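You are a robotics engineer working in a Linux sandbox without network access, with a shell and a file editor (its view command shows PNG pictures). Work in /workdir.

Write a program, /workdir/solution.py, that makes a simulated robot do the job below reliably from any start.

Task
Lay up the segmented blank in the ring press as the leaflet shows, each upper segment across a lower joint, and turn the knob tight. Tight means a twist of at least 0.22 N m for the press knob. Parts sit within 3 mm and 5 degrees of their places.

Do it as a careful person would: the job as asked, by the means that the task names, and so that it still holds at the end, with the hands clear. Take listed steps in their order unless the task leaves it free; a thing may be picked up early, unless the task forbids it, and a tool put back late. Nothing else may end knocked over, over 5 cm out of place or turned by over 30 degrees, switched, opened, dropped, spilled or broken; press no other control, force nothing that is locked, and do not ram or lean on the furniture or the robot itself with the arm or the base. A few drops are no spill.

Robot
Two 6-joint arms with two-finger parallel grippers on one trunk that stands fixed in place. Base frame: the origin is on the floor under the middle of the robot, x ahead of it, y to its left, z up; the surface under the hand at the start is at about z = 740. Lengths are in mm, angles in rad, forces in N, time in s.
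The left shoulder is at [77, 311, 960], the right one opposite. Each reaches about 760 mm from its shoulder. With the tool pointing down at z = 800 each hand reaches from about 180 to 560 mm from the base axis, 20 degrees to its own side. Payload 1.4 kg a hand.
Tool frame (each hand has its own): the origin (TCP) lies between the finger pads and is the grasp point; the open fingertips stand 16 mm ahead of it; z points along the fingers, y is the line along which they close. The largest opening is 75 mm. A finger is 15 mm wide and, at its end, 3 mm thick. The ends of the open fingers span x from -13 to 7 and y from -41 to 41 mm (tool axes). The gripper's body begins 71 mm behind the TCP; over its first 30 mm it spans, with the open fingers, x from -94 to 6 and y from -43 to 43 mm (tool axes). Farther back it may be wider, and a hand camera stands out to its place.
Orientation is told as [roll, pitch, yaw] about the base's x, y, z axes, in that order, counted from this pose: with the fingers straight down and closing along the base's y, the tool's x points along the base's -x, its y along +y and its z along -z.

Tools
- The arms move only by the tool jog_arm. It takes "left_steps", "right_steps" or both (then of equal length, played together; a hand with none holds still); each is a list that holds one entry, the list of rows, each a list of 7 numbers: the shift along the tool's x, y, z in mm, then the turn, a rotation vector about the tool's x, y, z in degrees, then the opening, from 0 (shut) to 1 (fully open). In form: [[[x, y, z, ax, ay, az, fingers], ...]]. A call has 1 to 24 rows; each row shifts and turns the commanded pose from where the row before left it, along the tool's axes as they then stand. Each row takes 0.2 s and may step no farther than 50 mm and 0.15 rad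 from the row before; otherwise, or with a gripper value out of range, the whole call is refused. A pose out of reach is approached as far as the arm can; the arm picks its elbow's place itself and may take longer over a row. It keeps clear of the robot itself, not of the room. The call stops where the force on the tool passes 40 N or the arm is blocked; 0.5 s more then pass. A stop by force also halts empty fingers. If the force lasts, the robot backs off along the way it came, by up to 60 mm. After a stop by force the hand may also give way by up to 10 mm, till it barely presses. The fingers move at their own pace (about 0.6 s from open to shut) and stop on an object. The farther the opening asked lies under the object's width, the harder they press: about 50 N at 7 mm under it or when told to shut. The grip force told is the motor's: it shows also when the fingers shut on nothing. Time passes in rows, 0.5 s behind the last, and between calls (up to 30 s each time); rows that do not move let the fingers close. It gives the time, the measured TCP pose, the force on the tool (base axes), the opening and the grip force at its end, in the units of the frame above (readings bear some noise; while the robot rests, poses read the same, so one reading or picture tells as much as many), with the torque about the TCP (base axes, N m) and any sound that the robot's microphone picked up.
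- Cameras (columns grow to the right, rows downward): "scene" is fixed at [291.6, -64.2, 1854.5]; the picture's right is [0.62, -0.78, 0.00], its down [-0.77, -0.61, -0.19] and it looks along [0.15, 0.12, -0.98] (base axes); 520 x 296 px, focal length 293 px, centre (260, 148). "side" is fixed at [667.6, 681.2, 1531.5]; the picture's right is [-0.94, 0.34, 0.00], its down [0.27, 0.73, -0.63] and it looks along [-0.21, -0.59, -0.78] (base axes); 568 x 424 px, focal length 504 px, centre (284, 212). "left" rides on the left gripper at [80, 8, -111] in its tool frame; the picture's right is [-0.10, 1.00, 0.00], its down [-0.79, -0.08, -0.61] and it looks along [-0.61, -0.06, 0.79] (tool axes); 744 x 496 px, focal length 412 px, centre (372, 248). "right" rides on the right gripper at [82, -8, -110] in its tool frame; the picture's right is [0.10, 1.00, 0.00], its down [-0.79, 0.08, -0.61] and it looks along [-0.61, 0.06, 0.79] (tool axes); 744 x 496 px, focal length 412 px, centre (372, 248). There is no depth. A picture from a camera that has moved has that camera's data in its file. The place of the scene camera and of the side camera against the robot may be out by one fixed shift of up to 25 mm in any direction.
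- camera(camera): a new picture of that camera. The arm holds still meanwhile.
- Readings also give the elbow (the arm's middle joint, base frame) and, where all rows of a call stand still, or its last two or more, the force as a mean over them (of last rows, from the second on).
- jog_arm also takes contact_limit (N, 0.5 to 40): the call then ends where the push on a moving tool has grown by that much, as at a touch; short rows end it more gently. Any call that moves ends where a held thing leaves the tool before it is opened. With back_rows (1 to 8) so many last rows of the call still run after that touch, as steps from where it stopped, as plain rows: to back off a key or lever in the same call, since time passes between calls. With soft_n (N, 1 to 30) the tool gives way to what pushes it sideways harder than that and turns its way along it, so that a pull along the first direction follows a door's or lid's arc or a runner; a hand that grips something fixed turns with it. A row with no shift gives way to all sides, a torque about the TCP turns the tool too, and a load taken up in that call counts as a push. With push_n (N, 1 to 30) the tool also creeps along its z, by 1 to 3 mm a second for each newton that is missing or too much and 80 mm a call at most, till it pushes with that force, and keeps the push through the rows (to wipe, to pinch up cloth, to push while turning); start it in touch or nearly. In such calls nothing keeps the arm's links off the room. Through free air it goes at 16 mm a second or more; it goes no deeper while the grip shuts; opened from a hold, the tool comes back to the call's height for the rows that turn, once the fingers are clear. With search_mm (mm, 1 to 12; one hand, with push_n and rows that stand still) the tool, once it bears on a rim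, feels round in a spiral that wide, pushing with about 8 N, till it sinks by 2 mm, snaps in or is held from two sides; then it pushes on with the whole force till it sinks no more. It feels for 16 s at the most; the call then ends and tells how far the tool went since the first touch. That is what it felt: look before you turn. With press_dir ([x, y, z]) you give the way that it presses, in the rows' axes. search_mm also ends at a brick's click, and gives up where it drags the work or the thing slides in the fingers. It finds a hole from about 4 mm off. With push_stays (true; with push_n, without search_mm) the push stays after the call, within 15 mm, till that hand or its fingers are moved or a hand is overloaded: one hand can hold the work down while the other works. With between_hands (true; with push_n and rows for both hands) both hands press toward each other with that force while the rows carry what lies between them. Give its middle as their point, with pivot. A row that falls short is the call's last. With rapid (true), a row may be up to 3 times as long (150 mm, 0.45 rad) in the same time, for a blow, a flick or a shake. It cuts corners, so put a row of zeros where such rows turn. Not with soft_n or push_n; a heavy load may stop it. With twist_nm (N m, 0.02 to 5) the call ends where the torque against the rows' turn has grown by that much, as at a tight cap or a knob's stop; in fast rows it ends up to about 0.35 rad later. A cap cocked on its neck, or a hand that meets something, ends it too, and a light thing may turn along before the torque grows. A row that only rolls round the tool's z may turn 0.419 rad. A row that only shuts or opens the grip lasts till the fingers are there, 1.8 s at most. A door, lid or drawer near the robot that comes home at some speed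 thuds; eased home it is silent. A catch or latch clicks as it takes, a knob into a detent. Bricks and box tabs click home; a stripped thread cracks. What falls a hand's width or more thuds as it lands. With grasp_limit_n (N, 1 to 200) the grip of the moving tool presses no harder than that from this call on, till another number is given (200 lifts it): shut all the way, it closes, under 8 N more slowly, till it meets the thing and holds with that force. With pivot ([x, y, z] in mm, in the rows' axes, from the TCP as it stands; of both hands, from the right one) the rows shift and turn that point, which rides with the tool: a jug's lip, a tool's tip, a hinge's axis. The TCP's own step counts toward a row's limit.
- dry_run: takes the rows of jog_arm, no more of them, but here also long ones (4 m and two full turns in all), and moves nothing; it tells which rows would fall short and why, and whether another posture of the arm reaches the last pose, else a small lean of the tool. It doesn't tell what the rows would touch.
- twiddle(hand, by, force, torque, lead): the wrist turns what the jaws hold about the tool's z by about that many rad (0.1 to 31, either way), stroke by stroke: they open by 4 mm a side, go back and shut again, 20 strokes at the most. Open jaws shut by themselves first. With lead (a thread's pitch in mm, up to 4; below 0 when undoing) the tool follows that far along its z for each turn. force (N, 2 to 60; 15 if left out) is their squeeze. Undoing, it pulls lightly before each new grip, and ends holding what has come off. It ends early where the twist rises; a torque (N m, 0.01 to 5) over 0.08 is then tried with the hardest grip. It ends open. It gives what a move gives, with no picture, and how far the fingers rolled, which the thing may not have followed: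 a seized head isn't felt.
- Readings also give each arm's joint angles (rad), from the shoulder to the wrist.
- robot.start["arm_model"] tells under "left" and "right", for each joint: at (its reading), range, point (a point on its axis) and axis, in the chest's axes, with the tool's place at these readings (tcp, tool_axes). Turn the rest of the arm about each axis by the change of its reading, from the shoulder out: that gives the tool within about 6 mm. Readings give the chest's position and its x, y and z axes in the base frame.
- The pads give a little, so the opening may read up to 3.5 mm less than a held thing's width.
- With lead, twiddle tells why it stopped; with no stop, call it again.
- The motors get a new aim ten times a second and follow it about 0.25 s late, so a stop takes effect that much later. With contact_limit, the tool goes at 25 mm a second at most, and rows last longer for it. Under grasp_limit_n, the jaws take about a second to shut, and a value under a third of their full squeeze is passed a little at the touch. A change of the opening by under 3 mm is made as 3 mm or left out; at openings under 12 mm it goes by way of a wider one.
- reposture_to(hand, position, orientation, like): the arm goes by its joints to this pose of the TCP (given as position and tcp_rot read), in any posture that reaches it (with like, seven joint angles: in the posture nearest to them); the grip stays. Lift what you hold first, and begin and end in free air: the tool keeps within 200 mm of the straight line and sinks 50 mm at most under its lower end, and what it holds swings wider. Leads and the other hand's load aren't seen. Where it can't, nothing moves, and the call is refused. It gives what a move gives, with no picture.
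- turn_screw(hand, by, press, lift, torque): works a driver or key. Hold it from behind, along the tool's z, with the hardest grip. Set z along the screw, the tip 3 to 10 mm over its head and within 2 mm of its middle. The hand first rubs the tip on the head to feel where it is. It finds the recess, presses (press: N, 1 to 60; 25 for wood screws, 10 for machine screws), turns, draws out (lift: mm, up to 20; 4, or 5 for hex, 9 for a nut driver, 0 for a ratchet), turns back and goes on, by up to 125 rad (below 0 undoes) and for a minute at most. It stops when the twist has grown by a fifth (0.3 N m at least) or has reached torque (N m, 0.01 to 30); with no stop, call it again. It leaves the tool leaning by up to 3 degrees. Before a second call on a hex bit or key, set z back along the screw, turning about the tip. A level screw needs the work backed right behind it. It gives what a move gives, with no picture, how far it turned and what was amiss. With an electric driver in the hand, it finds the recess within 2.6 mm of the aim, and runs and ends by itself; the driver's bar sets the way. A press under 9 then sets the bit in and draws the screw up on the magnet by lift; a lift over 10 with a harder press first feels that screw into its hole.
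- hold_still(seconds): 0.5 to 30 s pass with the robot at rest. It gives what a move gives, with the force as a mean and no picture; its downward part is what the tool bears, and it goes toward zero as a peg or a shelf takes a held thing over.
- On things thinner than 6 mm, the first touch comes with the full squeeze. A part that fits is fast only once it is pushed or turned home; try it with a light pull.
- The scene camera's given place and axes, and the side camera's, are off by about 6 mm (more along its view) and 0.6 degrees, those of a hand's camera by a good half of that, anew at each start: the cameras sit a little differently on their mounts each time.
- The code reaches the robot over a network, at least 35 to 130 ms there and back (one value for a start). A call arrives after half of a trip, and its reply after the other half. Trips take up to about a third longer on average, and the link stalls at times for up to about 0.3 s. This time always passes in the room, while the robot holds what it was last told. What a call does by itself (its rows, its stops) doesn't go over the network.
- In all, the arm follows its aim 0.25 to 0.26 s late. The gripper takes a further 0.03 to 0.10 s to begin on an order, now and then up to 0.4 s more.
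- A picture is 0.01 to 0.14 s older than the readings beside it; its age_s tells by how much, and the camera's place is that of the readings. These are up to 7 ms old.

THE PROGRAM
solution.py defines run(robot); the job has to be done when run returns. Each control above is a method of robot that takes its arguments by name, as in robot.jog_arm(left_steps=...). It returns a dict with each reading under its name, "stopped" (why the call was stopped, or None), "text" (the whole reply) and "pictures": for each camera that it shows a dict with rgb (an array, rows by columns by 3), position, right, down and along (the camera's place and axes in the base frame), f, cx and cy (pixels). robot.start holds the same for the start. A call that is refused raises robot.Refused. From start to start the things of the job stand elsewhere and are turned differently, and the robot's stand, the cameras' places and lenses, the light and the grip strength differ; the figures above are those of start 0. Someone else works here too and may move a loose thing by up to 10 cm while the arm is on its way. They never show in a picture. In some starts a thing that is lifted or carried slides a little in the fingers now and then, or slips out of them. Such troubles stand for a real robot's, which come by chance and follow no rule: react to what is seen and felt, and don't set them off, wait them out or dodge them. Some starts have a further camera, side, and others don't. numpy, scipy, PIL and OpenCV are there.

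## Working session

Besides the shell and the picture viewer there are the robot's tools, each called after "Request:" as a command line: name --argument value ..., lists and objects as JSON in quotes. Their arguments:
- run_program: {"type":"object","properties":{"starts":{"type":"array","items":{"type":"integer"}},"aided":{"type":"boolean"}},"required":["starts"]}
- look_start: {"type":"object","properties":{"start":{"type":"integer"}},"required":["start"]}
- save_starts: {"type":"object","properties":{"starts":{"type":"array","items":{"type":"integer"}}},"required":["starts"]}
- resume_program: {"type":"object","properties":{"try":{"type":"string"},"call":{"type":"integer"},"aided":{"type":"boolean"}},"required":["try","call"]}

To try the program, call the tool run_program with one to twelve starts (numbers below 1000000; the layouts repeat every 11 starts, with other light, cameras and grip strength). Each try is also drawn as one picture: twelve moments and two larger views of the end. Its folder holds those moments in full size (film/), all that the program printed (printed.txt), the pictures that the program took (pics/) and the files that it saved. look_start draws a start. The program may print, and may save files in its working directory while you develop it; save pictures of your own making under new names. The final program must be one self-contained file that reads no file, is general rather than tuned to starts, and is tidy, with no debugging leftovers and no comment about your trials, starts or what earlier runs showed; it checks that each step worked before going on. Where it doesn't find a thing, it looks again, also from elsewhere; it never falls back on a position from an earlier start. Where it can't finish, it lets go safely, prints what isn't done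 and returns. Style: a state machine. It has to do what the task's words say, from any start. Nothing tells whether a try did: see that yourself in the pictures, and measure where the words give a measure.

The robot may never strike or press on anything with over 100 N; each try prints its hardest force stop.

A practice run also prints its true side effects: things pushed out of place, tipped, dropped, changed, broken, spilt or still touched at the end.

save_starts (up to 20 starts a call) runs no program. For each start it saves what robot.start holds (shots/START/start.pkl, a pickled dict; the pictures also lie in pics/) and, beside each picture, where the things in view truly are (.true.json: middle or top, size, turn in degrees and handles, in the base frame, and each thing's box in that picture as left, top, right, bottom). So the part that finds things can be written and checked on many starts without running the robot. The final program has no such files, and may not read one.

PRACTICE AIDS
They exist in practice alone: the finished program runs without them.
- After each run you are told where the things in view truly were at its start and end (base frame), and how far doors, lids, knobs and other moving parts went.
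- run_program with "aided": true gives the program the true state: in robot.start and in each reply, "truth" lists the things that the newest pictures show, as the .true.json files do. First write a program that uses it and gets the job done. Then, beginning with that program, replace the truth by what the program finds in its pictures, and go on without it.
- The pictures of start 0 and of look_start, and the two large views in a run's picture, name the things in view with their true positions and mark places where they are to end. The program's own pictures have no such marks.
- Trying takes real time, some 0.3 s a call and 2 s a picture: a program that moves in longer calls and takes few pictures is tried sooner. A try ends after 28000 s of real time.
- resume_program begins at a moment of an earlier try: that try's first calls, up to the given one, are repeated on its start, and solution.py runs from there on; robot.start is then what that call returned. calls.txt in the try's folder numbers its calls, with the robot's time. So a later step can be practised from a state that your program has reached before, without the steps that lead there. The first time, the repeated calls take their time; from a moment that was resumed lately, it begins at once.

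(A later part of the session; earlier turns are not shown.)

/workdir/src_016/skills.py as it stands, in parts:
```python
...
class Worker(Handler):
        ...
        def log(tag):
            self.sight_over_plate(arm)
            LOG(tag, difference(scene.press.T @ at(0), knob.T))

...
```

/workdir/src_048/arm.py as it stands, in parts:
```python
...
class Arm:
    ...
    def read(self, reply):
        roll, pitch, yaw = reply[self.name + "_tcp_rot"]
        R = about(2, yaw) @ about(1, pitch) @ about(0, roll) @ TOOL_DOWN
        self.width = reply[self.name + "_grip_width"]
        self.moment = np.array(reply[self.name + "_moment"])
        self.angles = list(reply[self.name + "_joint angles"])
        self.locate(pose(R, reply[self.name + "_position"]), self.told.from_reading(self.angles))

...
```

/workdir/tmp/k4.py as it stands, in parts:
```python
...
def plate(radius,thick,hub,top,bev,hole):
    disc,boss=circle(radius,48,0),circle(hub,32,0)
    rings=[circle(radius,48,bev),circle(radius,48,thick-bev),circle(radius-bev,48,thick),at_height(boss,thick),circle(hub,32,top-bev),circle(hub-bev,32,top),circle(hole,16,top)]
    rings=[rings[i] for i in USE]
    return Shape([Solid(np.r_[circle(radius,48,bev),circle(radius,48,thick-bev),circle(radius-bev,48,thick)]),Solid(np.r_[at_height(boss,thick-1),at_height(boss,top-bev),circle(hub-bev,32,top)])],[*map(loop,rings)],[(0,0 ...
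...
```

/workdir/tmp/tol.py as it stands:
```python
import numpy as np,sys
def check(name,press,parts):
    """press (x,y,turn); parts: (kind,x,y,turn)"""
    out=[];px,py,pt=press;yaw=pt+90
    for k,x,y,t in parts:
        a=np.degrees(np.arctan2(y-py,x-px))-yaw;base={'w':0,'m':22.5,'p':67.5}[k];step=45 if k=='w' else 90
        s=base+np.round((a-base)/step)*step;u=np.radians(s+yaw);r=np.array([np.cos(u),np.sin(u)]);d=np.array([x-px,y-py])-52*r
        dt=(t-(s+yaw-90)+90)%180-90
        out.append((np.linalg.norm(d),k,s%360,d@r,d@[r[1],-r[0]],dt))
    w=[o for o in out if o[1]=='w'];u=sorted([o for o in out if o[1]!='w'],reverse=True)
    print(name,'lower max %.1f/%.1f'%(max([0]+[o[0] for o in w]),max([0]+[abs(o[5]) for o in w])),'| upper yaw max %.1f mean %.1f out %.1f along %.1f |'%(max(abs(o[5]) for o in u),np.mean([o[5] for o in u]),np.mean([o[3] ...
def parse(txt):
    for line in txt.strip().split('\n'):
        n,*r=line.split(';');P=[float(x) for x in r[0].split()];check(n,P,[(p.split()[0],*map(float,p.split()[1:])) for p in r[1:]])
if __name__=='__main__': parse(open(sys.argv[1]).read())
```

View /workdir/runs/048_start102/film.png

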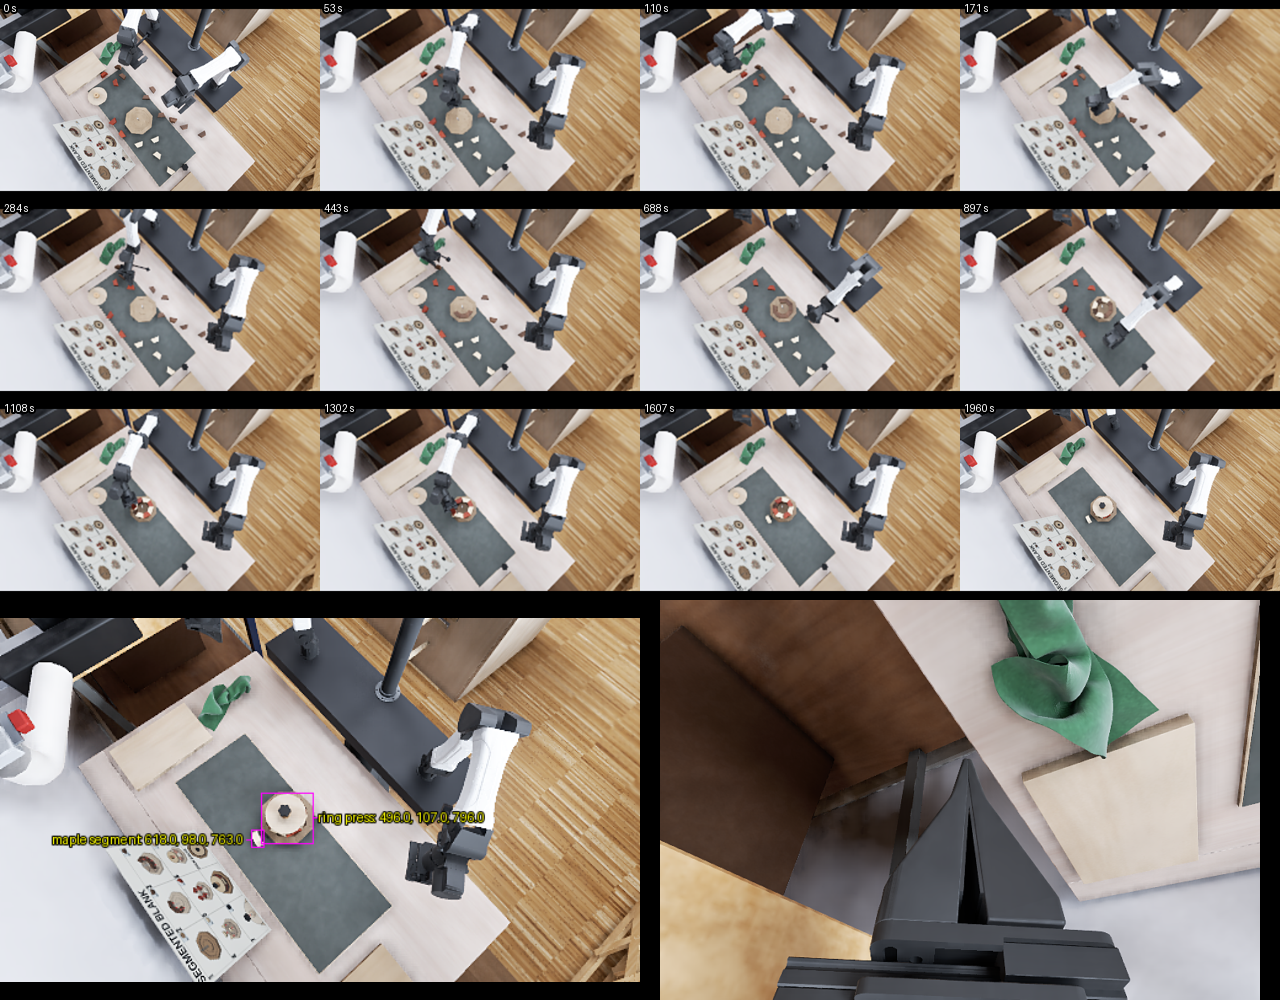

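```bash
cd /workdir/tmp; cat > end048.txt <<'EOF'
100;495 -38 -90;w 495 15 1;w 458 -74 136;w 443 -37 90;w 531 0 -44;w 459 0 46;w 494 -89 -179;w 532 -74 -135;w 547 -36 -89;m 541 -16 -67;m 446 -58 114;m 474 11 23;m 514 -85 -156;p 543 -56 -111;p 514 13 -23;p 473 -86 159
101;489 99 -90;m 507 50 -159;m 440 79 111;m 536 118 -66;m 470 148 23;p 509 148 -22;p 439 119 67;p 536 78 -113;p 467 50 157
103;507 82 -91;m 489 130 22;m 457 63 112;m 556 100 -69;m 528 32 -159;p 555 60 -114;p 529 129 -24;p 460 102 66
104;509 -47 -92;m 527 -95 -160;m 491 2 21;m 460 -65 111;m 558 -28 -69;p 557 -69 -115;p 487 -95 156;p 461 -25 65
105;499 58 -91;m 547 77 -69;m 450 39 112;m 480 106 22;m 518 9 -159;p 520 106 -23;p 451 79 66;p 547 37 -114
106;497 -53 -96;m 511 -103 -164;m 547 -40 -73;m 483 -5 15;m 448 -68 106;p 523 -9 -28;p 544 -79 -118;p 471 -100 151
107;482 -53 -95;m 496 -102 -163;m 531 -36 -73;m 466 -3 18;m 431 -68 107;p 528 -76 -118;p 505 -5 -27;p 456 -99 152
108;492 47 -94;m 509 -2 -162;m 543 64 -71;m 476 97 18;m 443 31 108;p 539 24 -116;p 516 93 -26;p 469 1 154
109;490 69 -98;m 439 55 105;m 540 82 -75;m 501 19 -164;m 476 119 16;p 535 42 -121;p 515 113 -31;p 462 23 150;p 444 94 59
110;492 20 -103;m 482 71 10;m 543 27 -79;m 439 11 100;m 499 -32 -171;p 533 -12 -126;p 460 -22 145;p 448 49 55
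118;494 -71 -90;m 513 -118 -158;m 543 -49 -66;m 472 -21 23;m 445 -89 112;p 514 -22 -23;p 542 -90 -113;p 473 -117 157;p 444 -50 67
EOF
python3 tol.py end048.txt; cd ..; awk -F'[[ ]' '$2>=640 && $2<=1060' runs/048_start102/log.txt | grep -vE "\] (hold|press|held|saved|width|draw in|at grasp) " | cut -c1-170
```

```text
100 lower max 2.0/1.0 | upper yaw max 1.5 mean 0.9 out 0.3 along -0.6 | p67 3.1(o2.4 a-2.0) m22 2.9(o-1.1 a-2.7) p247 2.1(o0.8 a2.0)
101 lower max 0.0/0.0 | upper yaw max 1.5 mean -0.2 out 0.5 along 0.8 | p247 2.3(o1.7 a1.6) m292 2.1(o0.2 a2.1) p157 2.0(o1.8 a-0.7)
103 lower max 0.0/0.0 | upper yaw max 0.5 mean -0.2 out 0.4 along 0.5 | m292 2.5(o2.2 a-1.2) m202 1.6(o1.5 a0.6) p67 1.4(o-0.1 a1.4)
104 lower max 0.0/0.0 | upper yaw max 0.5 mean 0.1 out 0.4 along 0.0 | m22 0.8(o0.6 a-0.6) p337 0.8(o0.8 a0.1) p247 0.8(o0.8 a0.1)
105 lower max 0.0/0.0 | upper yaw max 0.5 mean -0.1 out 0.2 along 0.1 | m292 0.6(o0.6 a0.3) m202 0.6(o0.6 a0.3) p157 0.4(o0.4 a0.1)
106 lower max 0.0/0.0 | upper yaw max 1.5 mean -0.2 out -0.1 along 0.7 | p67 2.1(o-0.9 a1.9) m112 2.0(o-2.0 a0.2) m22 1.8(o-0.4 a1.7)
107 lower max 0.0/0.0 | upper yaw max 0.5 mean -0.2 out 0.3 along -0.0 | p67 2.1(o1.2 a-1.8) p247 2.0(o0.8 a1.8) m292 1.7(o-1.1 a1.4)
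108 lower max 0.0/0.0 | upper yaw max 0.5 mean 0.1 out 0.2 along 0.2 | m22 1.8(o1.8 a0.1) p67 1.0(o-0.1 a1.0) m112 0.8(o0.5 a0.7)
109 lower max 0.0/0.0 | upper yaw max 1.5 mean 0.4 out 0.1 along -0.2 | m292 2.0(o-0.8 a1.9) p247 2.0(o1.8 a0.8) p157 1.8(o0.3 a-1.8)
110 lower max 0.0/0.0 | upper yaw max 1.5 mean 0.4 out 0.4 along 0.5 | p337 2.2(o-0.0 a2.2) p157 2.1(o0.7 a-1.9) p247 1.8(o0.8 a1.7)
118 lower max 0.0/0.0 | upper yaw max 1.5 mean -0.1 out 0.6 along 0.1 | m112 2.9(o2.6 a-1.2) p247 2.3(o-1.5 a1.8) m22 2.3(o1.7 a-1.6)
[643 1046s] landed [ 0.2  0.1  0.2 -0.2 -0.5 -0. ]
[649 1051s] fits 0.65 [ 0.5  0.8 -0.1  0.1  0.1  0.3] 0.79 [-0.4  0.  -0.3  0.1  0.1  1.9]
[649 1051s] laid q0.65 s0.70 d[ 1.3 -0.4 -0.1  0.1  0.1  0.3]
[649 1051s] centred [ 1.3 -0.4 -0.1  0.1  0.1  0.3]
[649 1051s] LAID pad 15 [ 0.5  0.8 -0.1  0.1  0.1  0.3] True
[650 1054s] state choose
[650 1054s] state pick
[650 1054s] pick pad [701. 152. 760.] left 39 None
[654 1064s] refit q0.79 s1.00 d[-0.6  2.7  2.1 -0.4 -0.6  1.2]
[659 1071s] state put_down
[666 1083s] refit q0.82 s1.00 d[-0.3  0.7  3.4 -0.7  0.6 -0.7]
[666 1083s] STAGED pad [458. -63. 763.]
[666 1083s] state choose
[666 1083s] state pick
[666 1083s] pick pad [458. -63. 763.] right 19 16
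[670 1094s] refit q0.88 s1.00 d[ 1.6  1.2 -4.4  0.9 -0.  -0. ]
[676 1102s] state lay_segment
[680 1111s] press? 0.59
[686 1122s] TROUBLE something is in the way of the padauk segment
[686 1122s] state recover
[687 1125s] state put_back
[694 1136s] refit q0.74 s1.00 d[ 0.1 -0.1 -0.6  0.3  0.6 -0.5]
[694 1136s] STAGED pad [583. -37. 759.]
[694 1136s] state look_again
[698 1146s] state choose
[698 1146s] state pick
[698 1146s] pick pad [583. -37. 759.] right 19 16
[702 1155s] refit q0.75 s1.00 d[-1.1  1.1 -0.3 -0.1 -0.   0.1]
[706 1161s] state lay_segment
[713 1176s] TROUBLE something is in the way of the padauk segment
[713 1176s] state recover
[714 1178s] state put_back
[721 1187s] refit q0.76 s1.00 d[ 0.6 -0.1 -1.5  0.2  0.7 -0.1]
[721 1187s] STAGED pad [587. -33. 759.]
[721 1187s] state look_again
[724 1192s] state choose
[724 1192s] state pick
[724 1192s] pick pad [587. -33. 759.] right 19 16
[727 1197s] refit q0.73 s1.00 d[ 0.3  0.1 -0.6 -0.2  0.   0.1]
[731 1203s] state lay_segment
[738 1216s] TROUBLE something is in the way of the padauk segment
[738 1216s] state recover
[739 1218s] state put_back
[746 1227s] refit q0.79 s1.00 d[ 0.2 -0.4 -1.7  0.1  0.6 -0.2]
[746 1227s] STAGED pad [584. -35. 758.]
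[746 1227s] state look_again
[749 1236s] state choose
[749 1236s] state pick
[749 1236s] pick pad [584. -35. 758.] right 19 16
[753 1246s] refit q0.77 s1.00 d[ 0.2 -0.3  0.  -0.   0.1  0.1]
[757 1252s] state lay_segment
[764 1266s] TROUBLE something is in the way of the padauk segment
[764 1266s] state recover
[765 1268s] state put_back
[773 1280s] refit q0.73 s1.00 d[-0.8 -1.8 -0.9  0.3  0.4  0.1]
[773 1280s] STAGED pad [583. -35. 759.]
[773 1280s] state look_again
[776 1286s] state choose
[776 1286s] state pick
[776 1286s] pick pad [583. -35. 759.] right 19 16
[779 1291s] refit q0.73 s1.00 d[-0.7 -0.4 -0.5  0.1  0.3 -0. ]
[783 1296s] state lay_segment
[792 1314s] TROUBLE something is in the way of the padauk segment
[792 1314s] state recover
[793 1316s] state put_back
[800 1325s] refit q0.79 s1.00 d[ 2.2  0.5 -1.   0.1  0.4 -0.2]
[800 1325s] STAGED pad [629.  -9. 759.]
[800 1325s] state look_again
[803 1330s] state choose
[803 1330s] state pick
[803 1330s] pick pad [632.  -3. 760.] right 19 16
[806 1335s] refit q0.78 s1.00 d[ 5.5  2.5 -1.4  0.2  0.5 -0.1]
[813 1344s] state lay_segment
[829 1363s] landed [ 0.   0.6 -0.2  0.4 -0.5 -0. ]
[837 1370s] fits 0.71 [-2.2 -0.   0.2 -0.1 -0.1  0.2] 0.79 [-2.4  0.5  0.2 -0.1 -0.1 -1.1]
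[837 1370s] laid q0.71 s0.61 d[-2.  -1.2  0.2 -0.1 -0.1  0.2]
[837 1370s] centred [-2.  -1.2  0.2 -0.1 -0.1  0.2]
[848 1378s] fits 0.76 [-2.7  0.9  0.2 -0.1 -0.1 -0.3] 0.77 [-1.8  0.9  0.4 -0.1 -0.2 -0.3]
[848 1378s] laid q0.76 s0.70 d[-2.5 -0.3  0.2 -0.1 -0.1 -0.3]
[848 1378s] centred [-2.5 -0.3  0.2 -0.1 -0.1 -0.3]
[848 1378s] LAID pad 16 [-2.7  0.9  0.2 -0.1 -0.1 -0.3] True
[849 1380s] state choose
[849 1380s] state inspect
[855 1394s] fits 0.38 [-0.4  1.8 -0.1 -0.   0.  -0.6] 0.47 [ 2.9 10.1  0.2  1.2 -3.6  2.3]
[855 1394s] laid q0.38 s0.61 d[-0.5  1.3  0.  -0.1  0.1 -0.8]
[855 1394s] insp 9 [-0.4  1.8 -0.1 -0.   0.  -0.6] True
[855 1394s] fits 0.82 [ 0.3  0.7 -0.2  0.   0.   1.2] 0.84 [ 0.3  0.7 -0.3  0.   0.1  1.1]
[855 1394s] laid q0.82 s0.72 d[-0.1  0.7  0.   0.1  0.1  1.1]
[855 1394s] insp 10 [ 0.3  0.7 -0.2  0.   0.   1.2] True
[855 1394s] fits 0.89 [ 2.1 -0.2 -0.4 -0.1 -0.1  5.7] 0.90 [ 2.2 -0.3 -0.5 -0.2 -0.2  5.8]
[855 1394s] laid q0.89 s0.82 d[ 3.1 -0.5  0.  -0.  -0.1  5.8]
[855 1394s] insp 11 [ 2.1 -0.2 -0.4 -0.1 -0.1  5.7] True
[855 1394s] fits 0.69 [ 1.9  2.  -0.2 -0.   0.   0.8] 0.73 [ 1.8  2.  -0.  -0.2  1.4  0.6]
[855 1394s] laid q0.69 s0.82 d[ 2.4  2.4 -0.4  0.  -0.   1.8]
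[855 1394s] insp 14 [ 1.9  2.  -0.2 -0.   0.   0.8] True
[855 1394s] fits 0.56 [-1.4  3.3 -0.1  0.  -0.   4.6] 0.56 [-1.2  3.1  0.2 -1.  -0.8  4.4]
[855 1394s] laid q0.56 s0.73 d[-0.7  2.5 -0.   0.  -0.1  3.2]
[855 1394s] insp 13 [-1.4  3.3 -0.1  0.  -0.   4.6] True
[855 1394s] fits 0.74 [-2.1  0.1 -0.2  0.   0.   1.7] 0.74 [-2.1  0.1 -0.2  0.   0.   1.7]
[855 1394s] laid q0.74 s0.79 d[-2.6 -0.7 -0.2 -0.1 -0.   1.4]
[855 1394s] insp 15 [-2.1  0.1 -0.2  0.   0.   1.7] True
[855 1394s] fits 0.42 [-1.5  0.1 -0.1 -0.   0.1  2.3] 0.49 [-2.7 -0.2 -0.4 -1.6  2.   3.4]
[855 1394s] laid q0.42 s0.64 d[-1.  -0.1  0.1 -0.1 -0.1  2. ]
[855 1394s] insp 12 [-1.5  0.1 -0.1 -0.   0.1  2.3] True
[855 1394s] fits 0.82 [-1.8  0.5 -0.2  0.1 -0.   0.3] 0.83 [-1.8  0.6 -0.3  0.4 -0.2  0.1]
[855 1394s] laid q0.82 s0.71 d[ 0.9 -0.4 -0.4  0.2  0.1  0.5]
[855 1394s] insp 16 [-1.8  0.5 -0.2  0.1 -0.   0.3] True
[855 1394s] UNSEATED 13 2.13
[855 1394s] state choose
[855 1394s] state nudge
[858 1400s] refit q0.81 s0.55 d[ 2.1 -1.7 -0.3 -6.  -5.4  0.3]
[862 1404s] fits 0.49 [ 0.3  0.8 -0.   0.   0.   0.7] 0.74 [0.9 3.  0.  0.  0.1 5.4]
[862 1404s] laid q0.74 s0.76 d[0.2 1.2 0.5 6.  5.5 0.5]
[867 1409s] fits 0.76 [-1.5  1.1  0.1 -0.  -0.3  0.8] 0.76 [-1.4  1.1  0.  -0.  -0.3  0.8]
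[867 1409s] laid q0.76 s0.76 d[-2.4  0.5  0.1 -0.  -0.3  0.8]
[867 1409s] centred [-2.4  0.5  0.1 -0.  -0.3  0.8]
[867 1409s] LAID pad 13 [-1.5  1.1  0.1 -0.  -0.3  0.8] True
[868 1411s] state choose
[868 1411s] state inspect
[874 1424s] fits 0.41 [-0.4  2.1 -0.1 -0.   0.  -0.4] 0.78 [-3.1  9.8 -0.1  0.5 -0.4  5.5]
[874 1424s] laid q0.78 s0.58 d[-2.8  7.9  0.1  0.5 -0.4  6. ]
[874 1424s] insp 9 [-3.1  9.8 -0.1  0.5 -0.4  5.5] True
[874 1424s] fits 0.83 [ 0.2  0.8 -0.3 -0.   0.   1.1] 0.84 [ 0.3  0.8 -0.4 -0.   0.1  1.1]
[874 1424s] laid q0.83 s0.71 d[-0.1  0.1 -0.1 -0.   0.  -0. ]
[874 1424s] insp 10 [ 0.2  0.8 -0.3 -0.   0.   1.1] True
[874 1424s] fits 0.90 [ 2.2 -0.2 -0.4 -0.1 -0.   5.7] 0.90 [ 2.2 -0.2 -0.5 -0.1 -0.1  5.7]
[874 1424s] laid q0.90 s0.87 d[ 0. -0. -0. -0.  0. -0.]
[874 1424s] insp 11 [ 2.2 -0.2 -0.4 -0.1 -0.   5.7] True
[874 1424s] fits 0.73 [ 1.9  2.  -0.3 -0.   0.   1.1] 0.73 [ 1.9  2.  -0.6  0.1 -0.4  1.2]
[874 1424s] laid q0.73 s0.87 d[-0.   0.1 -0.1 -0.   0.   0.3]
[874 1424s] insp 14 [ 1.9  2.  -0.3 -0.   0.   1.1] True
[874 1424s] fits 0.74 [-1.2  1.4 -0.2 -0.1 -0.   1.6] 0.75 [-1.1  1.4 -0.2 -0.8 -0.4  1.5]
[874 1424s] laid q0.74 s0.70 d[ 0.3  0.3 -0.3 -0.   0.2  0.8]
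[874 1424s] insp 13 [-1.2  1.4 -0.2 -0.1 -0.   1.6] True
[874 1424s] fits 0.77 [-2.1  0.1 -0.2 -0.   0.1  1.7] 0.77 [-2.1  0.1 -0.2 -0.   0.1  1.7]
[874 1424s] laid q0.77 s0.79 d[ 0.  0. -0. -0.  0. -0.]
[874 1424s] insp 15 [-2.1  0.1 -0.2 -0.   0.1  1.7] True
[874 1424s] fits 0.48 [-1.3 -0.  -0.  -0.   0.1  2.3] 0.56 [-1.3 -0.2  0.5 -0.8  1.2  2.6]
[874 1424s] laid q0.48 s0.61 d[ 0.2 -0.1  0.1 -0.   0.   0. ]
[874 1424s] insp 12 [-1.3 -0.  -0.  -0.   0.1  2.3] True
[874 1424s] fits 0.81 [-1.7  0.5 -0.1  0.1 -0.   0. ] 0.83 [-1.8  0.6 -0.3  0.5 -0.2 -0.1]
[874 1424s] laid q0.81 s0.72 d[ 0.1 -0.   0.   0.  -0.  -0.2]
[874 1424s] insp 16 [-1.7  0.5 -0.1  0.1 -0.   0. ] True
[874 1424s] UNSEATED 9 6.75
[874 1424s] state choose
[874 1424s] state pick
[874 1424s] pick map [538. 140. 793.] left 5 9
[878 1435s] refit q0.93 s0.82 d[ 1.5  0.9  1.1 -0.4 -0.   1. ]
[884 1443s] state lay_segment
[894 1452s] landed [-1.4 -0.6  0.6 -0.1  0.9  0.3]
[901 1458s] landed [ 0.2 -0.8 -0.  -0.5  0.2 -1. ]
[908 1464s] fits 0.81 [-0.7  1.4  0.1  0.1 -0.1 -0.1] 0.81 [-0.6  1.4  0.   0.  -0.2 -0.1]
[908 1464s] laid q0.81 s0.77 d[ 0.4  0.2  0.1  0.1 -0.1 -0.1]
[908 1464s] centred [ 0.4  0.2  0.1  0.1 -0.1 -0.1]
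[908 1464s] LAID map 9 [-0.7  1.4  0.1  0.1 -0.1 -0.1] True
[909 1466s] state choose
[909 1466s] state inspect
[915 1480s] fits 0.83 [-0.9  1.3 -0.   0.   0.   0.1] 0.83 [-0.9  1.4 -0.   0.   0.   0.2]
[915 1480s] laid q0.83 s0.70 d[-0.3 -0.  -0.1 -0.   0.2  0.2]
[915 1480s] insp 9 [-0.9  1.3 -0.   0.   0.   0.1] True
[915 1480s] fits 0.84 [-0.5  1.9 -0.2 -0.   0.   3.1] 0.84 [-0.5  1.9 -0.2 -0.   0.   3.1]
[915 1480s] laid q0.84 s0.69 d[-0.7  1.   0.1  0.  -0.   1.9]
[915 1480s] insp 10 [-0.5  1.9 -0.2 -0.   0.   3.1] True
[915 1480s] fits 0.90 [ 2.2 -0.2 -0.4 -0.1 -0.   5.7] 0.90 [ 2.2 -0.2 -0.5 -0.2 -0.2  5.8]
[915 1480s] laid q0.90 s0.87 d[-0.  0.  0. -0. -0.  0.]
[915 1480s] insp 11 [ 2.2 -0.2 -0.4 -0.1 -0.   5.7] True
[915 1480s] fits 0.70 [ 1.6  2.4 -0.1  0.   0.1  2.4] 0.71 [ 1.6  2.3 -0.7  0.1 -0.7  2.8]
[915 1480s] laid q0.70 s0.87 d[-0.3  0.4  0.1  0.   0.   1.3]
[915 1480s] insp 14 [ 1.6  2.4 -0.1  0.   0.1  2.4] True
[915 1480s] fits 0.42 [ 0.6  1.8  0.1  0.  -0.  -1.4] 0.78 [-2.9  2.6  0.  -0.8 -0.6  2.9]
[915 1480s] laid q0.78 s0.69 d[-1.7  1.3  0.2 -0.7 -0.5  1.3]
[915 1480s] insp 13 [-2.9  2.6  0.  -0.8 -0.6  2.9] True
[915 1480s] fits 0.75 [-2.1  0.1 -0.2 -0.   0.1  1.7] 0.74 [-2.1  0.  -0.3 -0.1  0.2  1.7]
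[915 1480s] laid q0.75 s0.80 d[-0. -0.  0. -0. -0.  0.]
[915 1480s] insp 15 [-2.1  0.1 -0.2 -0.   0.1  1.7] True
[915 1480s] fits 0.47 [-1.5  0.  -0.1 -0.   0.1  2.3] 0.53 [-1.6 -0.1  0.6 -0.6  1.7  2.6]
[915 1480s] laid q0.47 s0.65 d[-0.1  0.1 -0.1  0.  -0.  -0. ]
[915 1480s] insp 12 [-1.5  0.  -0.1 -0.   0.1  2.3] True
[915 1480s] fits 0.80 [-2.1  0.4 -0.   0.1 -0.   0.3] 0.82 [-1.9  0.3  0.1  0.5 -0.7 -0.3]
[915 1480s] laid q0.80 s0.68 d[-0.3 -0.   0.1  0.   0.   0.3]
[915 1480s] insp 16 [-2.1  0.4 -0.   0.1 -0.   0.3] True
[915 1480s] UNSEATED 11 1.89
[915 1480s] state choose
[915 1480s] state pick
[915 1480s] pick map [443.  78. 793.] left 14 11
[919 1491s] refit q0.88 s0.72 d[-1.7 -1.5  1.8 -0.2  0.3  0. ]
[925 1500s] state lay_segment
[937 1510s] landed [-0.3 -0.8  0.  -0.  -0.5  1. ]
[943 1516s] fits 0.77 [-1.2  0.3  0.1  0.  -0.  -0.3] 0.78 [-1.2  0.3  0.   0.   0.  -0.3]
[943 1516s] laid q0.77 s0.80 d[-1.   0.   0.1  0.  -0.  -0.3]
[943 1516s] centred [-1.   0.   0.1  0.  -0.  -0.3]
[943 1516s] LAID map 11 [-1.2  0.3  0.1  0.  -0.  -0.3] True
[944 1518s] state choose
[944 1518s] state inspect
[950 1531s] fits 0.79 [-1.   1.4  0.   0.   0.   0.3] 0.79 [-0.9  1.4  0.   0.   0.   0.3]
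[950 1531s] laid q0.79 s0.69 d[-0.   0.1  0.   0.   0.   0.1]
[950 1531s] insp 9 [-1.   1.4  0.   0.   0.   0.3] True
[950 1531s] fits 0.82 [-0.3  2.2 -0.2  0.   0.1  3. ] 0.82 [-0.3  2.2 -0.2  0.   0.2  3. ]
[950 1531s] laid q0.82 s0.73 d[ 0.2  0.3  0.1  0.   0.  -0. ]
[950 1531s] insp 10 [-0.3  2.2 -0.2  0.   0.1  3. ] True
[950 1531s] fits 0.87 [-1.2  0.5 -0.4 -0.1 -0.  -0.2] 0.88 [-1.2  0.5 -0.5 -0.2 -0.2 -0.1]
[950 1531s] laid q0.87 s0.89 d[-0.1  0.2 -0.5 -0.1 -0.   0.1]
[950 1531s] insp 11 [-1.2  0.5 -0.4 -0.1 -0.  -0.2] True
[950 1531s] fits 0.74 [ 2.2  3.1 -0.2 -0.  -0.   3.1] 0.78 [ 2.2  3.1  0.  -0.2  1.1  2.9]
[950 1531s] laid q0.74 s0.89 d[ 0.7  0.6 -0.1 -0.  -0.1  0.7]
[950 1531s] insp 14 [ 2.2  3.1 -0.2 -0.  -0.   3.1] True
[950 1531s] fits 0.40 [ 0.6  1.6  0.2  0.  -0.  -0.7] 0.73 [-3.   2.6  0.  -0.1 -0.1  2.6]
[950 1531s] laid q0.73 s0.72 d[-0.1 -0.  -0.   0.7  0.5 -0.3]
[950 1531s] insp 13 [-3.   2.6  0.  -0.1 -0.1  2.6] True
[950 1531s] fits 0.61 [ 0.2  0.2 -0.2  0.  -0.   1.7] 0.79 [-2.1  0.1 -0.2  0.   0.   1.7]
[950 1531s] laid q0.79 s0.77 d[-0.   0.  -0.   0.  -0.1 -0. ]
[950 1531s] insp 15 [-2.1  0.1 -0.2  0.   0.   1.7] True
[950 1531s] fits 0.43 [-1.4  0.  -0.   0.   0.   2.1] 0.51 [-1.3 -0.   0.7 -0.4  1.6  2.5]
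[950 1531s] laid q0.43 s0.65 d[ 0.1 -0.   0.1  0.  -0.  -0.1]
[950 1531s] insp 12 [-1.4  0.  -0.   0.   0.   2.1] True
[950 1531s] fits 0.79 [-2.1  0.4 -0.1  0.1 -0.   0.4] 0.81 [-1.9  0.5 -0.2  0.6 -0.8 -0.4]
[950 1531s] laid q0.79 s0.68 d[-0.  -0.  -0.  -0.   0.   0.1]
[950 1531s] insp 16 [-2.1  0.4 -0.1  0.1 -0.   0.4] True
[950 1531s] UNSEATED 14 2.31
[950 1531s] state choose
[950 1531s] state pick
[950 1531s] pick pad [435. 118. 793.] left 14 14
[955 1546s] refit q0.78 s0.66 d[-3.1 -2.2 -1.7  0.2 -0.9 -0.3]
[962 1555s] state lay_segment
[973 1566s] landed [-0.  -1.5  0.5 -0.9  0.6 -0.4]
[989 1580s] fits 0.78 [-1.  -0.8  0.1 -0.   0.   0.2] 0.83 [-1.  -0.8  0.1 -0.  -0.   0.2]
[989 1580s] laid q0.78 s0.78 d[-0.2 -1.1  0.1 -0.   0.   0.2]
[989 1580s] centred [-0.2 -1.1  0.1 -0.   0.   0.2]
[994 1584s] fits 0.77 [-1.  -0.2  0.2 -0.   0.1  0.2] 0.63 [ 7.2 -1.   6.8  1.7 -1.6  0.1]
[994 1584s] laid q0.77 s0.78 d[-0.2 -0.5  0.2 -0.   0.1  0.2]
[994 1584s] centred [-0.2 -0.5  0.2 -0.   0.1  0.2]
[994 1584s] LAID pad 14 [-1.  -0.2  0.2 -0.   0.1  0.2] True
[995 1586s] state choose
[995 1586s] state inspect
[1001 1600s] fits 0.81 [-0.9  1.4 -0.   0.   0.   0.1] 0.80 [-0.9  1.4 -0.   0.   0.   0.1]
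[1001 1600s] laid q0.81 s0.69 d[ 0.   0.  -0.   0.  -0.  -0.1]
[1001 1600s] insp 9 [-0.9  1.4 -0.   0.   0.   0.1] True
[1001 1600s] fits 0.84 [ 0.2  2.3 -0.2  0.  -0.   3.2] 0.84 [ 0.2  2.3 -0.2 -0.  -0.   3.2]
[1001 1600s] laid q0.84 s0.75 d[ 0.5  0.1  0.  -0.  -0.1  0.2]
[1001 1600s] insp 10 [ 0.2  2.3 -0.2  0.  -0.   3.2] True
[1001 1600s] fits 0.88 [-1.4  0.5 -0.4 -0.  -0.1 -0.1] 0.88 [-1.3  0.5 -0.5  0.  -0.3 -0.1]
[1001 1600s] laid q0.88 s0.90 d[-0.1 -0.   0.   0.1 -0.1  0.1]
[1001 1600s] insp 11 [-1.4  0.5 -0.4 -0.  -0.1 -0.1] True
[1001 1600s] fits 0.68 [-1.5  0.   0.2 -0.   0.1  0.2] 0.74 [-1.8 -0.1 -0.2  0.  -0.1  0.3]
[1001 1600s] laid q0.68 s0.85 d[-0.5  0.2 -0.  -0.  -0.  -0. ]
[1001 1600s] insp 14 [-1.5  0.   0.2 -0.   0.1  0.2] True
[1001 1600s] fits 0.59 [-2.7  2.3  0.1 -0.  -0.   1.9] 0.73 [-2.5  3.3 -0.2 -0.6 -0.2  3.3]
[1001 1600s] laid q0.59 s0.73 d[ 0.3 -0.3  0.1  0.   0.  -0.8]
[1001 1600s] insp 13 [-2.7  2.3  0.1 -0.  -0.   1.9] True
[1001 1600s] fits 0.60 [ 0.2  0.2 -0.2  0.   0.   1.8] 0.78 [-2.1  0.1 -0.2 -0.   0.1  1.7]
[1001 1600s] laid q0.78 s0.76 d[-0.  -0.  -0.  -0.   0.1  0.1]
[1001 1600s] insp 15 [-2.1  0.1 -0.2 -0.   0.1  1.7] True
[1001 1600s] fits 0.40 [-0.7  0.5  0.1 -0.  -0.   4.2] 0.52 [-1.2 -0.1  1.1 -0.3  2.   2.5]
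[1001 1600s] laid q0.40 s0.67 d[ 0.7  0.4  0.1 -0.  -0.1  2. ]
[1001 1600s] insp 12 [-0.7  0.5  0.1 -0.  -0.   4.2] True
[1001 1600s] fits 0.77 [-2.1  0.3  0.   0.1 -0.1  0.1] 0.80 [-2.1 -0.1  0.4  0.4 -0.7 -0.4]
[1001 1600s] laid q0.77 s0.68 d[ 0.  -0.1  0.1 -0.  -0.1 -0.4]
[1001 1600s] insp 16 [-2.1  0.3  0.   0.1 -0.1  0.1] True
[1001 1600s] UNSEATED 10 1.42
[1001 1600s] state choose
[1001 1600s] state nudge
[1005 1611s] refit q0.87 s0.62 d[-0.  -0.9  0.4 -0.4  0.8 -0.2]
[1008 1615s] fits 0.77 [ 0.7  2.  -0.1  0.1  0.1  3.3] 0.77 [ 0.8  2.  -0.1  0.1  0.1  3.3]
[1008 1615s] laid q0.77 s0.80 d[ 0.6  0.7 -0.3  0.5 -0.6  0.2]
[1016 1621s] fits 0.82 [-0.3  0.9 -0.1  0.  -0.   1.2] 0.82 [-0.2  0.9 -0.1  0.  -0.   1.2]
[1016 1621s] laid q0.82 s0.80 d[-1.  -0.3 -0.1  0.  -0.   1.2]
[1016 1621s] centred [-1.  -0.3 -0.1  0.  -0.   1.2]
[1016 1621s] LAID map 10 [-0.3  0.9 -0.1  0.  -0.   1.2] True
[1017 1623s] state choose
[1017 1623s] state inspect
[1023 1636s] fits 0.83 [-0.9  1.4 -0.   0.  -0.   0.3] 0.83 [-0.9  1.4 -0.   0.   0.   0.3]
[1023 1636s] laid q0.83 s0.69 d[ 0.  -0.   0.  -0.  -0.   0.1]
[1023 1636s] insp 9 [-0.9  1.4 -0.   0.  -0.   0.3] True
[1023 1636s] fits 0.85 [-0.1  0.9 -0.2  0.   0.   1.2] 0.86 [-0.1  0.9 -0.3  0.  -0.   1.2]
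[1023 1636s] laid q0.85 s0.74 d[ 0.1 -0.  -0.1  0.   0.   0. ]
[1023 1636s] insp 10 [-0.1  0.9 -0.2  0.   0.   1.2] True
[1023 1636s] fits 0.88 [-1.4  0.5 -0.4 -0.  -0.1 -0.1] 0.88 [-1.3  0.5 -0.5 -0.1 -0.2 -0. ]
[1023 1636s] laid q0.88 s0.88 d[-0.  0. -0.  0.  0.  0.]
[1023 1636s] insp 11 [-1.4  0.5 -0.4 -0.  -0.1 -0.1] True
[1023 1636s] fits 0.68 [ 0.4 -0.1 -0.2  0.  -0.1  0.3] 0.70 [-0.9  0.1  0.3 -0.  -2.6  1. ]
[1023 1636s] laid q0.68 s0.86 d[ 1.9 -0.1 -0.4  0.  -0.2  0.1]
[1023 1636s] insp 14 [ 0.4 -0.1 -0.2  0.  -0.1  0.3] True
[1023 1636s] fits 0.55 [-2.   2.1  0.3  0.1  0.   3.2] 0.69 [-1.6  3.3 -0.2 -0.3 -0.6  3. ]
[1023 1636s] laid q0.55 s0.70 d[ 0.7 -0.3  0.2  0.1  0.   1.3]
[1023 1636s] insp 13 [-2.   2.1  0.3  0.1  0.   3.2] True
[1023 1636s] fits 0.61 [ 0.2  0.2 -0.1  0.  -0.   1.9] 0.76 [-2.1  0.1 -0.2  0.   0.   1.8]
[1023 1636s] laid q0.76 s0.76 d[ 0.1  0.   0.1  0.  -0.   0.1]
[1023 1636s] insp 15 [-2.1  0.1 -0.2  0.   0.   1.8] True
[1023 1636s] fits 0.47 [-1.1  0.   0.1 -0.1 -0.   2.8] 0.54 [-1.4 -0.1  0.8 -0.7  1.7  2.4]
[1023 1636s] laid q0.47 s0.65 d[-0.4 -0.4  0.  -0.  -0.  -1.4]
[1023 1636s] insp 12 [-1.1  0.   0.1 -0.1 -0.   2.8] True
[1023 1636s] fits 0.80 [-2.1  0.4 -0.   0.1 -0.   0.4] 0.80 [-2.   0.2  0.2  0.5 -0.7 -0.2]
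[1023 1636s] laid q0.80 s0.68 d[-0.1  0.  -0.  -0.   0.   0.3]
[1023 1636s] insp 16 [-2.1  0.4 -0.   0.1 -0.   0.4] True
[1023 1636s] state choose
[1023 1636s] state pick
[1023 1636s] pick pla [ 677. -177.  746.] right 18 17
[1026 1642s] afresh 0.66 0.00
[1026 1642s] refit q0.66 s0.57 d[-0.1  1.1 -0.3  0.  -0.   5.7]
[1033 1652s] state lay_plate
[1052 1675s] PLATE [ -0.4   1.2 -12.7  -0.2   0.3   0.1]
[1054 1678s] PLATE [-0.2  0.3  0.5 -0.2  0.   0.1]
[1057 1682s] refit q0.77 s0.72 d[-0.1  0.2 -0.4 -0.9 -0.1 -5.4]
[1057 1682s] LAID plate [-0.1  0.2 -0.4 -0.9 -0.1 -5.4]
[1057 1682s] state choose
[1057 1682s] state pick
[1057 1682s] pick kno [519. 562. 740.] left 16 18
```

```bash
cd /workdir; ls runs/048_start102 | grep -E "^v0(6[0-9][0-9]|7|8[0-5])" | tr '\n' ' '; cat tmp/sv.py; cat tmp/k8.py; cat src/colour.py; grep -E "LAID|insp|UNSEAT|state lay|pick " runs/048_start102/log.txt | awk -F'[[ ]' '$2>=480 && $2<=660' | cut -c1-120
```

```text
v0600.jpg v0603.jpg v0606.jpg v0608.jpg v0613.jpg v0616.jpg v0621.jpg v0628.jpg v0631.jpg v0634.jpg v0638.jpg v0641.jpg v0643.jpg v0646.jpg v0649.jpg v0654.jpg v0659.jpg v0662.jpg v0666.jpg v0670.jpg v0676.jpg v0680.jpg v0690.jpg v0694.jpg v0698.jpg v0702.jpg v0706.jpg v0709.jpg v0717.jpg v0721.jpg v0724.jpg v0727.jpg v0731.jpg v0734.jpg v0742.jpg v0746.jpg v0749.jpg v0753.jpg v0757.jpg v0760.jpg v0769.jpg v0773.jpg v0776.jpg v0779.jpg v0783.jpg v0787.jpg v0796.jpg v0800.jpg v0803.jpg v0806.jpg v0813.jpg v0816.jpg v0820.jpg v0824.jpg v0826.jpg v0829.jpg v0834.jpg v0837.jpg v0840.jpg v0843.jpg v0845.jpg v0848.jpg v0852.jpg v0855.jpg v0858.jpg import sys,cv2;sys.path.insert(0,'/workdir/tmp')
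from plot import grid
# sv.py run:call ... [crop=x0,y0,x1,y1] [sc=..]
crop=(258,150,858,600);sc=1;cols=2;ims=[]
for a in sys.argv[1:]:
    if a.startswith('crop='): crop=tuple(map(int,a[5:].split(',')))
    elif a.startswith('sc='): sc=float(a[3:])
    elif a.startswith('cols='): cols=int(a[5:])
    else:
        r,ks=a.split(':')
        for k in ks.split(','):
            im=cv2.imread(f'/workdir/runs/{r}/v{int(k):04d}.jpg')[crop[1]:crop[3],crop[0]:crop[2]]
            im=(255*(im/255.)**.75).astype('uint8');im=cv2.resize(im,None,fx=sc,fy=sc,interpolation=cv2.INTER_AREA);cv2.putText(im,f'{r[-6:]}:{k}',(4,16),0,.5,(0,255,255));ims.append(im)
grid(ims,cols)
from rp import *
tiles=[]
for spec in sys.argv[1:]:
    run,ks=spec.split(':')
    cp=callpics(run)
    for k in map(int,ks.split(',')):
        im=np.ascontiguousarray(cv2.imread(cp[k][1])[::-1,::-1]) if isinstance(cp[k][1],str) and cp[k][1].endswith('png') else np.ascontiguousarray(np.array(load_pic(cp[k][1])['rgb'])[::-1,::-1,::-1])
        im=im[130:430,220:520]; im=(255*(im/255.)**0.6).astype(np.uint8); im=cv2.resize(im,None,fx=1.6,fy=1.6,interpolation=cv2.INTER_CUBIC)
        cv2.putText(im,f'{run[-2:]}:{k}',(3,16),0,0.6,(0,255,255),2); tiles.append(im)
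while len(tiles)%3: tiles.append(0*tiles[0])
cv2.imwrite('/workdir/tmp/m.png',np.vstack([np.hstack(tiles[i:i+3]) for i in range(0,len(tiles),3)]))


# --------------------------------------------------------------------------- things from colours

class Colours:
    """Which pixels of a view have the colour of each material."""
    TABLE_TONE = np.array([0.095, 0.03, 0.68])

    def __init__(self, view, on_mat, on_table):
        logs = np.log(cv2.GaussianBlur(view.smooth, (0, 0), 0.8) + 4)
        tones = np.dstack([logs[..., 0] - logs[..., 1], logs[..., 1] - logs[..., 2], logs[..., 1]])
        grid = np.mgrid[420:720:15, -460:620:15, MAT_Z:MAT_Z + 1].reshape(3, -1).T
        grid = grid[on_mat(grid, 15) & view.sees(grid)]
        if len(grid) > 30:
            mat = view.sample(tones, view.project(grid))
            mat = np.median(mat[mat[:, 2] <= np.percentile(mat[:, 2], 60)], axis=0)
        else:
            mat = np.median(tones[~view.mask(view.blockers, 6)], axis=0) - self.TABLE_TONE
        red, yellow, _ = np.moveaxis(tones - mat - self.TABLE_TONE, -1, 0)
        light = tones[..., 2] - mat[2]
        coarse = np.dstack(np.meshgrid(*(np.arange(1.5, n, 4) for n in view.size)))
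        over_mat, over_table = (cv2.resize(m.astype(np.uint8), tuple(view.size.tolist())) > 0 for m in (
            on_mat(view.on_plane(coarse, MAT_Z), 4), on_table(view.on_plane(coarse, MAT_Z + 26))))
        padauk = red - 0.5 * yellow > 0.42
        walnut = (red > 0.15) & (red - 0.8 * yellow > 0.04) & ~padauk
        pale = ((yellow - 0.5 * red > 0.035) & (light > -0.3) & (red > -0.055)) | (over_mat & (light > 0.35))
        black = (light < -0.4) & (red < 0.12) & (red > -0.2)
        self.view, self.free = view, over_table & ~view.mask(view.blockers, 6)
        self.creaminess = light - 2 * (red + yellow)
        self.masks = {"walnut": walnut, "padauk": padauk, "pale": pale & ~walnut & ~padauk, "black": black}

    def plain(self, region):
        """The pixels of a region of tan wood that are not as creamy as maple."""
        usual = np.median(self.creaminess[region]) if region.any() else 0.0
        return region & (self.creaminess < usual + 0.27)

    def patches(self, material, open_pixels, radii):
        """The middles, on the table, of patches of the material whose inner circle has a radius in the range (mm)."""
        mask = cv2.medianBlur((self.masks[material] & open_pixels).astype(np.uint8), 5)
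        depth = cv2.distanceTransform(mask, cv2.DIST_L2, 5)
        v, u = np.nonzero((depth > 4) & (depth == cv2.dilate(depth, np.ones((21, 21), np.uint8))))
        spots = []
        for radius, uv in sorted(zip(depth[v, u].tolist(), np.c_[u, v].tolist()), reverse=True):
            spot = self.view.on_plane(uv, MAT_Z + 12)
            radius /= self.view.scale_at(spot)
            if radii[0] < radius < radii[1] and norm(spot - self.view.eye) < 600:
                if all(norm(spot - other) > 2 * radii[0] for other in spots):
                    spots.append(spot)
        return spots

    def shares(self, material, open_pixels, body):
        """How much of the body's picture, and of the fringe around it, has the colour of the material."""
        covered = self.view.mask([body])
        fringe = self.view.mask([body], 9) & ~self.view.mask([body], 3)
        return [(m & open_pixels & self.masks[material]).sum() / ((m & open_pixels).sum() + 10) for m in (covered, fringe)]

    def matches(self, material, open_pixels, shape, guesses):
        """The guesses, each slid to where its silhouette best covers the material, the best first."""
        view, middle = self.view, apply(guesses[0], shape.middle)
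        scale = min(1.0, 22 / (shape.radius * view.scale_at(middle)))
        warp = np.c_[np.eye(2) * scale, 50 - view.project(middle) * scale]
        votes = np.where(open_pixels, np.where(self.masks[material], 1.0, -1.0), -0.2).astype(np.float32)
        votes = cv2.warpAffine(votes, warp, (101, 101), borderValue=-0.2)
        ranked = []
        for T in guesses:
            stamp = view.silhouette(shape.solids, T, (61, 61), view.project(middle) - 30 / scale, scale)
            _, score, _, at = cv2.minMaxLoc(cv2.matchTemplate(votes, stamp.astype(np.float32), cv2.TM_CCORR))
            ranked.append((score, view.slid(shape, T, (np.array(at) - 20) / scale)))
        return [T for _, T in sorted(ranked, key=lambda entry: -entry[0])]
[492 835s] pick map [585. 358. 760.] left 5 9
[501 848s] state lay_segment
[513 860s] LAID map 9 [-0.3  0.5  0.  -0.  -0.2  0.2] True
[514 862s] pick map [605. 518. 760.] left 47 None
[529 888s] pick map [542. 303. 760.] left 5 10
[538 901s] state lay_segment
[549 912s] LAID map 10 [-0.4  0.4 -0.1 -0.  -0.4 -0.2] True
[550 914s] state inspect
[556 927s] insp 9 [ 0.1  0.5 -0.2  0.  -0.   0.3] True
[556 927s] insp 10 [ 0.3  0.  -0.2 -0.1 -0.1  0.1] True
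[556 927s] insp 11 [-1.   0.3 -0.5 -0.   0.  -0.1] True
[556 927s] insp 12 [-0.5  0.2 -0.2  0.   0.1  0.3] True
[556 927s] pick pad [ 521. -171.  759.] right 7 14
[565 941s] state lay_segment
[584 961s] LAID pad 14 [-0.6 -0.4  0.1 -0.   0.  -1. ] True
[585 964s] pick pad [454. -67. 759.] left 5 13
[597 986s] state lay_segment
[616 1007s] LAID pad 13 [-0.6  0.8 -0.1  0.   0.   1.4] True
[617 1009s] pick pad [685. -61. 760.] right 19 15
[628 1028s] state lay_segment
[649 1051s] LAID pad 15 [ 0.5  0.8 -0.1  0.1  0.1  0.3] True
[650 1054s] pick pad [701. 152. 760.] left 39 None
```

```bash
cd /workdir/tmp; cat > sh48.py <<'EOF'
import numpy as np,sys,re,subprocess
for f,run in (('end048.txt','048'),):
  for line in open(f):
    n,*r=line.strip().split(';');px,py,pt=map(float,r[0].split());yaw=pt+90;D=[]
    for p in r[1:]:
        k,x,y,t=p.split();x,y=float(x),float(y)
        if k=='w':continue
        a=np.degrees(np.arctan2(y-py,x-px))-yaw;s=22.5+np.round((a-22.5)/45)*45;u=np.radians(s+yaw);D.append([x-px-52*np.cos(u),y-py-52*np.sin(u)])
    L=open(f'/workdir/runs/{run}_start{n}/log.txt').read()
    print(n,(px,py),np.mean(D,0).round(1),re.findall('STROKES.*',L),re.findall('STEADY.*',L),re.findall('LAID plate.*',L), len(re.findall('KNOB rise',L)))
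EOF
python3 sh48.py; grep -E "insp (9|1[0-6])" ../runs/048_start100/log.txt | tail -8;  grep -E "insp (9|1[0-6])" ../runs/048_start118/log.txt | tail -8
```

```text
100 (495.0, -38.0) [-1.1  1.3] ['STROKES right 27 90 120'] ['STEADY [-0.8  2.3 -6.1] [-3.8, -0.5, 12.7]'] ['LAID plate [-0.3  0.1 -0.6 -0.1 -0.1  6.7]'] 1
101 (489.0, 99.0) [-1.  -0.2] ['STROKES left 20 35 120'] ['STEADY [-1.8 -5.1 -9.6] [0.2, 0.6, 13.6]'] ['LAID plate [ 0.2 -0.3 -0.5  0.   0.  -8.1]'] 1
103 (507.0, 82.0) [ 0.6 -0.8] ['STROKES left 27 35 120'] ['STEADY [-1.8 -0.2 -8.8] [2.9, 1.1, 12.9]'] ['LAID plate [ 0.1  0.2 -0.2 -0.6  0.2 -0. ]'] 1
104 (509.0, -47.0) [-0.1  0.2] ['STROKES right 33 90 120'] ['STEADY [-3.7  4.  -5.7] [1.0, 0.2, 12.3]'] ['LAID plate [ 0.  -0.  -0.5 -0.8  0.1 -6.7]'] 1
105 (499.0, 58.0) [-0.1 -0.1] ['STROKES left 33 30 120'] ['STEADY [-2.9 -3.6 -8.2] [2.8, 1.2, 13.3]'] ['LAID plate [ 0.4 -0.1 -0.3 -0.7  0.1  4.7]'] 1
106 (497.0, -53.0) [ 0.3 -1.2] ['STROKES right 33 90 120'] ['STEADY [-0.4  1.6 -5.4] [2.6, 1.0, 13.8]'] ['LAID plate [ 0.6  0.1 -0.5 -1.2 -0.1 -4.8]'] 2
107 (482.0, -53.0) [-1.   0.9] ['STROKES right 33 90 120'] ['STEADY [-4.   0.1 -7.3] [-0.5, 0.2, 12.9]'] ['LAID plate [-0.2  0.5 -0.5 -0.8 -0.5  1.9]'] 1
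108 (492.0, 47.0) [0.6 0.3] ['STROKES left 33 30 120'] ['STEADY [-3.6 -3.6 -6.7] [2.1, 1.4, 13.3]'] ['LAID plate [ 0.1 -0.4 -0.5 -0.7  0.1 -7.9]'] 1
109 (490.0, 69.0) [-1.  -0.6] ['STROKES left 33 35 120'] ['STEADY [-1.1 -1.9 -7.2] [0.0, 0.6, 12.0]'] ['LAID plate [ 0.2 -0.4 -0.7  0.1 -0.1  7. ]'] 1
110 (492.0, 20.0) [-1.4 -0.8] ['STROKES left 33 25 120'] ['STEADY [-2.3 -1.2 -6.4] [3.4, 0.3, 13.3]'] ['LAID plate [-0.1 -0.  -0.4 -0.8  0.1 -2. ]'] 1
118 (494.0, -71.0) [-0.8  1.5] ['STROKES right 33 85 120'] ['STEADY [-3.5  2.9 -6.2] [4.3, -1.5, 13.8]'] ['LAID plate [ 0.4 -0.7 -0.4  0.2  0.  -7.3]'] 1
[721 1232s] insp 10 [-0.2  0.3 -0.3  0.  -0.   0.1] True
[721 1232s] insp 14 [ 0.6  0.5 -0.4 -0.1 -0.1  0.5] True
[721 1232s] insp 15 [ 0.4  1.1 -0.1 -0.   0.1  1.1] True
[721 1232s] insp 13 [ 0.3  1.6 -0.1 -0.  -0.1 -0.4] True
[721 1232s] insp 12 [ 0.7 -0.3 -0.1  0.1 -0.1 -0.2] True
[721 1232s] insp 16 [-1.5  1.   0.1  0.1  0.   0.4] True
[721 1232s] insp 11 [-0.5  0.6 -0.3 -0.   0.1  1.3] True
[721 1232s] insp 9 [-0.6 -0.2 -0.2  0.   0.1 -0. ] True
[1101 1945s] insp 9 [ 0.9  1.5 -0.1  0.  -0.   0.7] True
[1101 1945s] insp 11 [-0.2  0.5 -0.3 -0.   0.1 -0.3] True
[1101 1945s] insp 10 [-0.8  0.3 -0.2  0.  -0.   0.1] True
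[1101 1945s] insp 14 [-1.1  0.8 -0.2 -0.  -0.2 -0.2] True
[1101 1945s] insp 16 [-0.6  1.  -0.1  0.2 -0.   0.2] True
[1101 1945s] insp 15 [-0.7  0.3 -0.2 -0.1 -0.  -0.2] True
[1101 1945s] insp 12 [ 0.1  0.4 -0.1  0.1 -0.  -0.5] True
[1101 1945s] insp 13 [ 0.8  0.3 -0.1 -0.1 -0.1 -2.3] True
```

```bash
cd /workdir; python3 tmp/sv.py 048_start102:649,680,698,709,724,749,776,787,803,816,852,855 cols=3 sc=0.8
```

```text
(no output)
```

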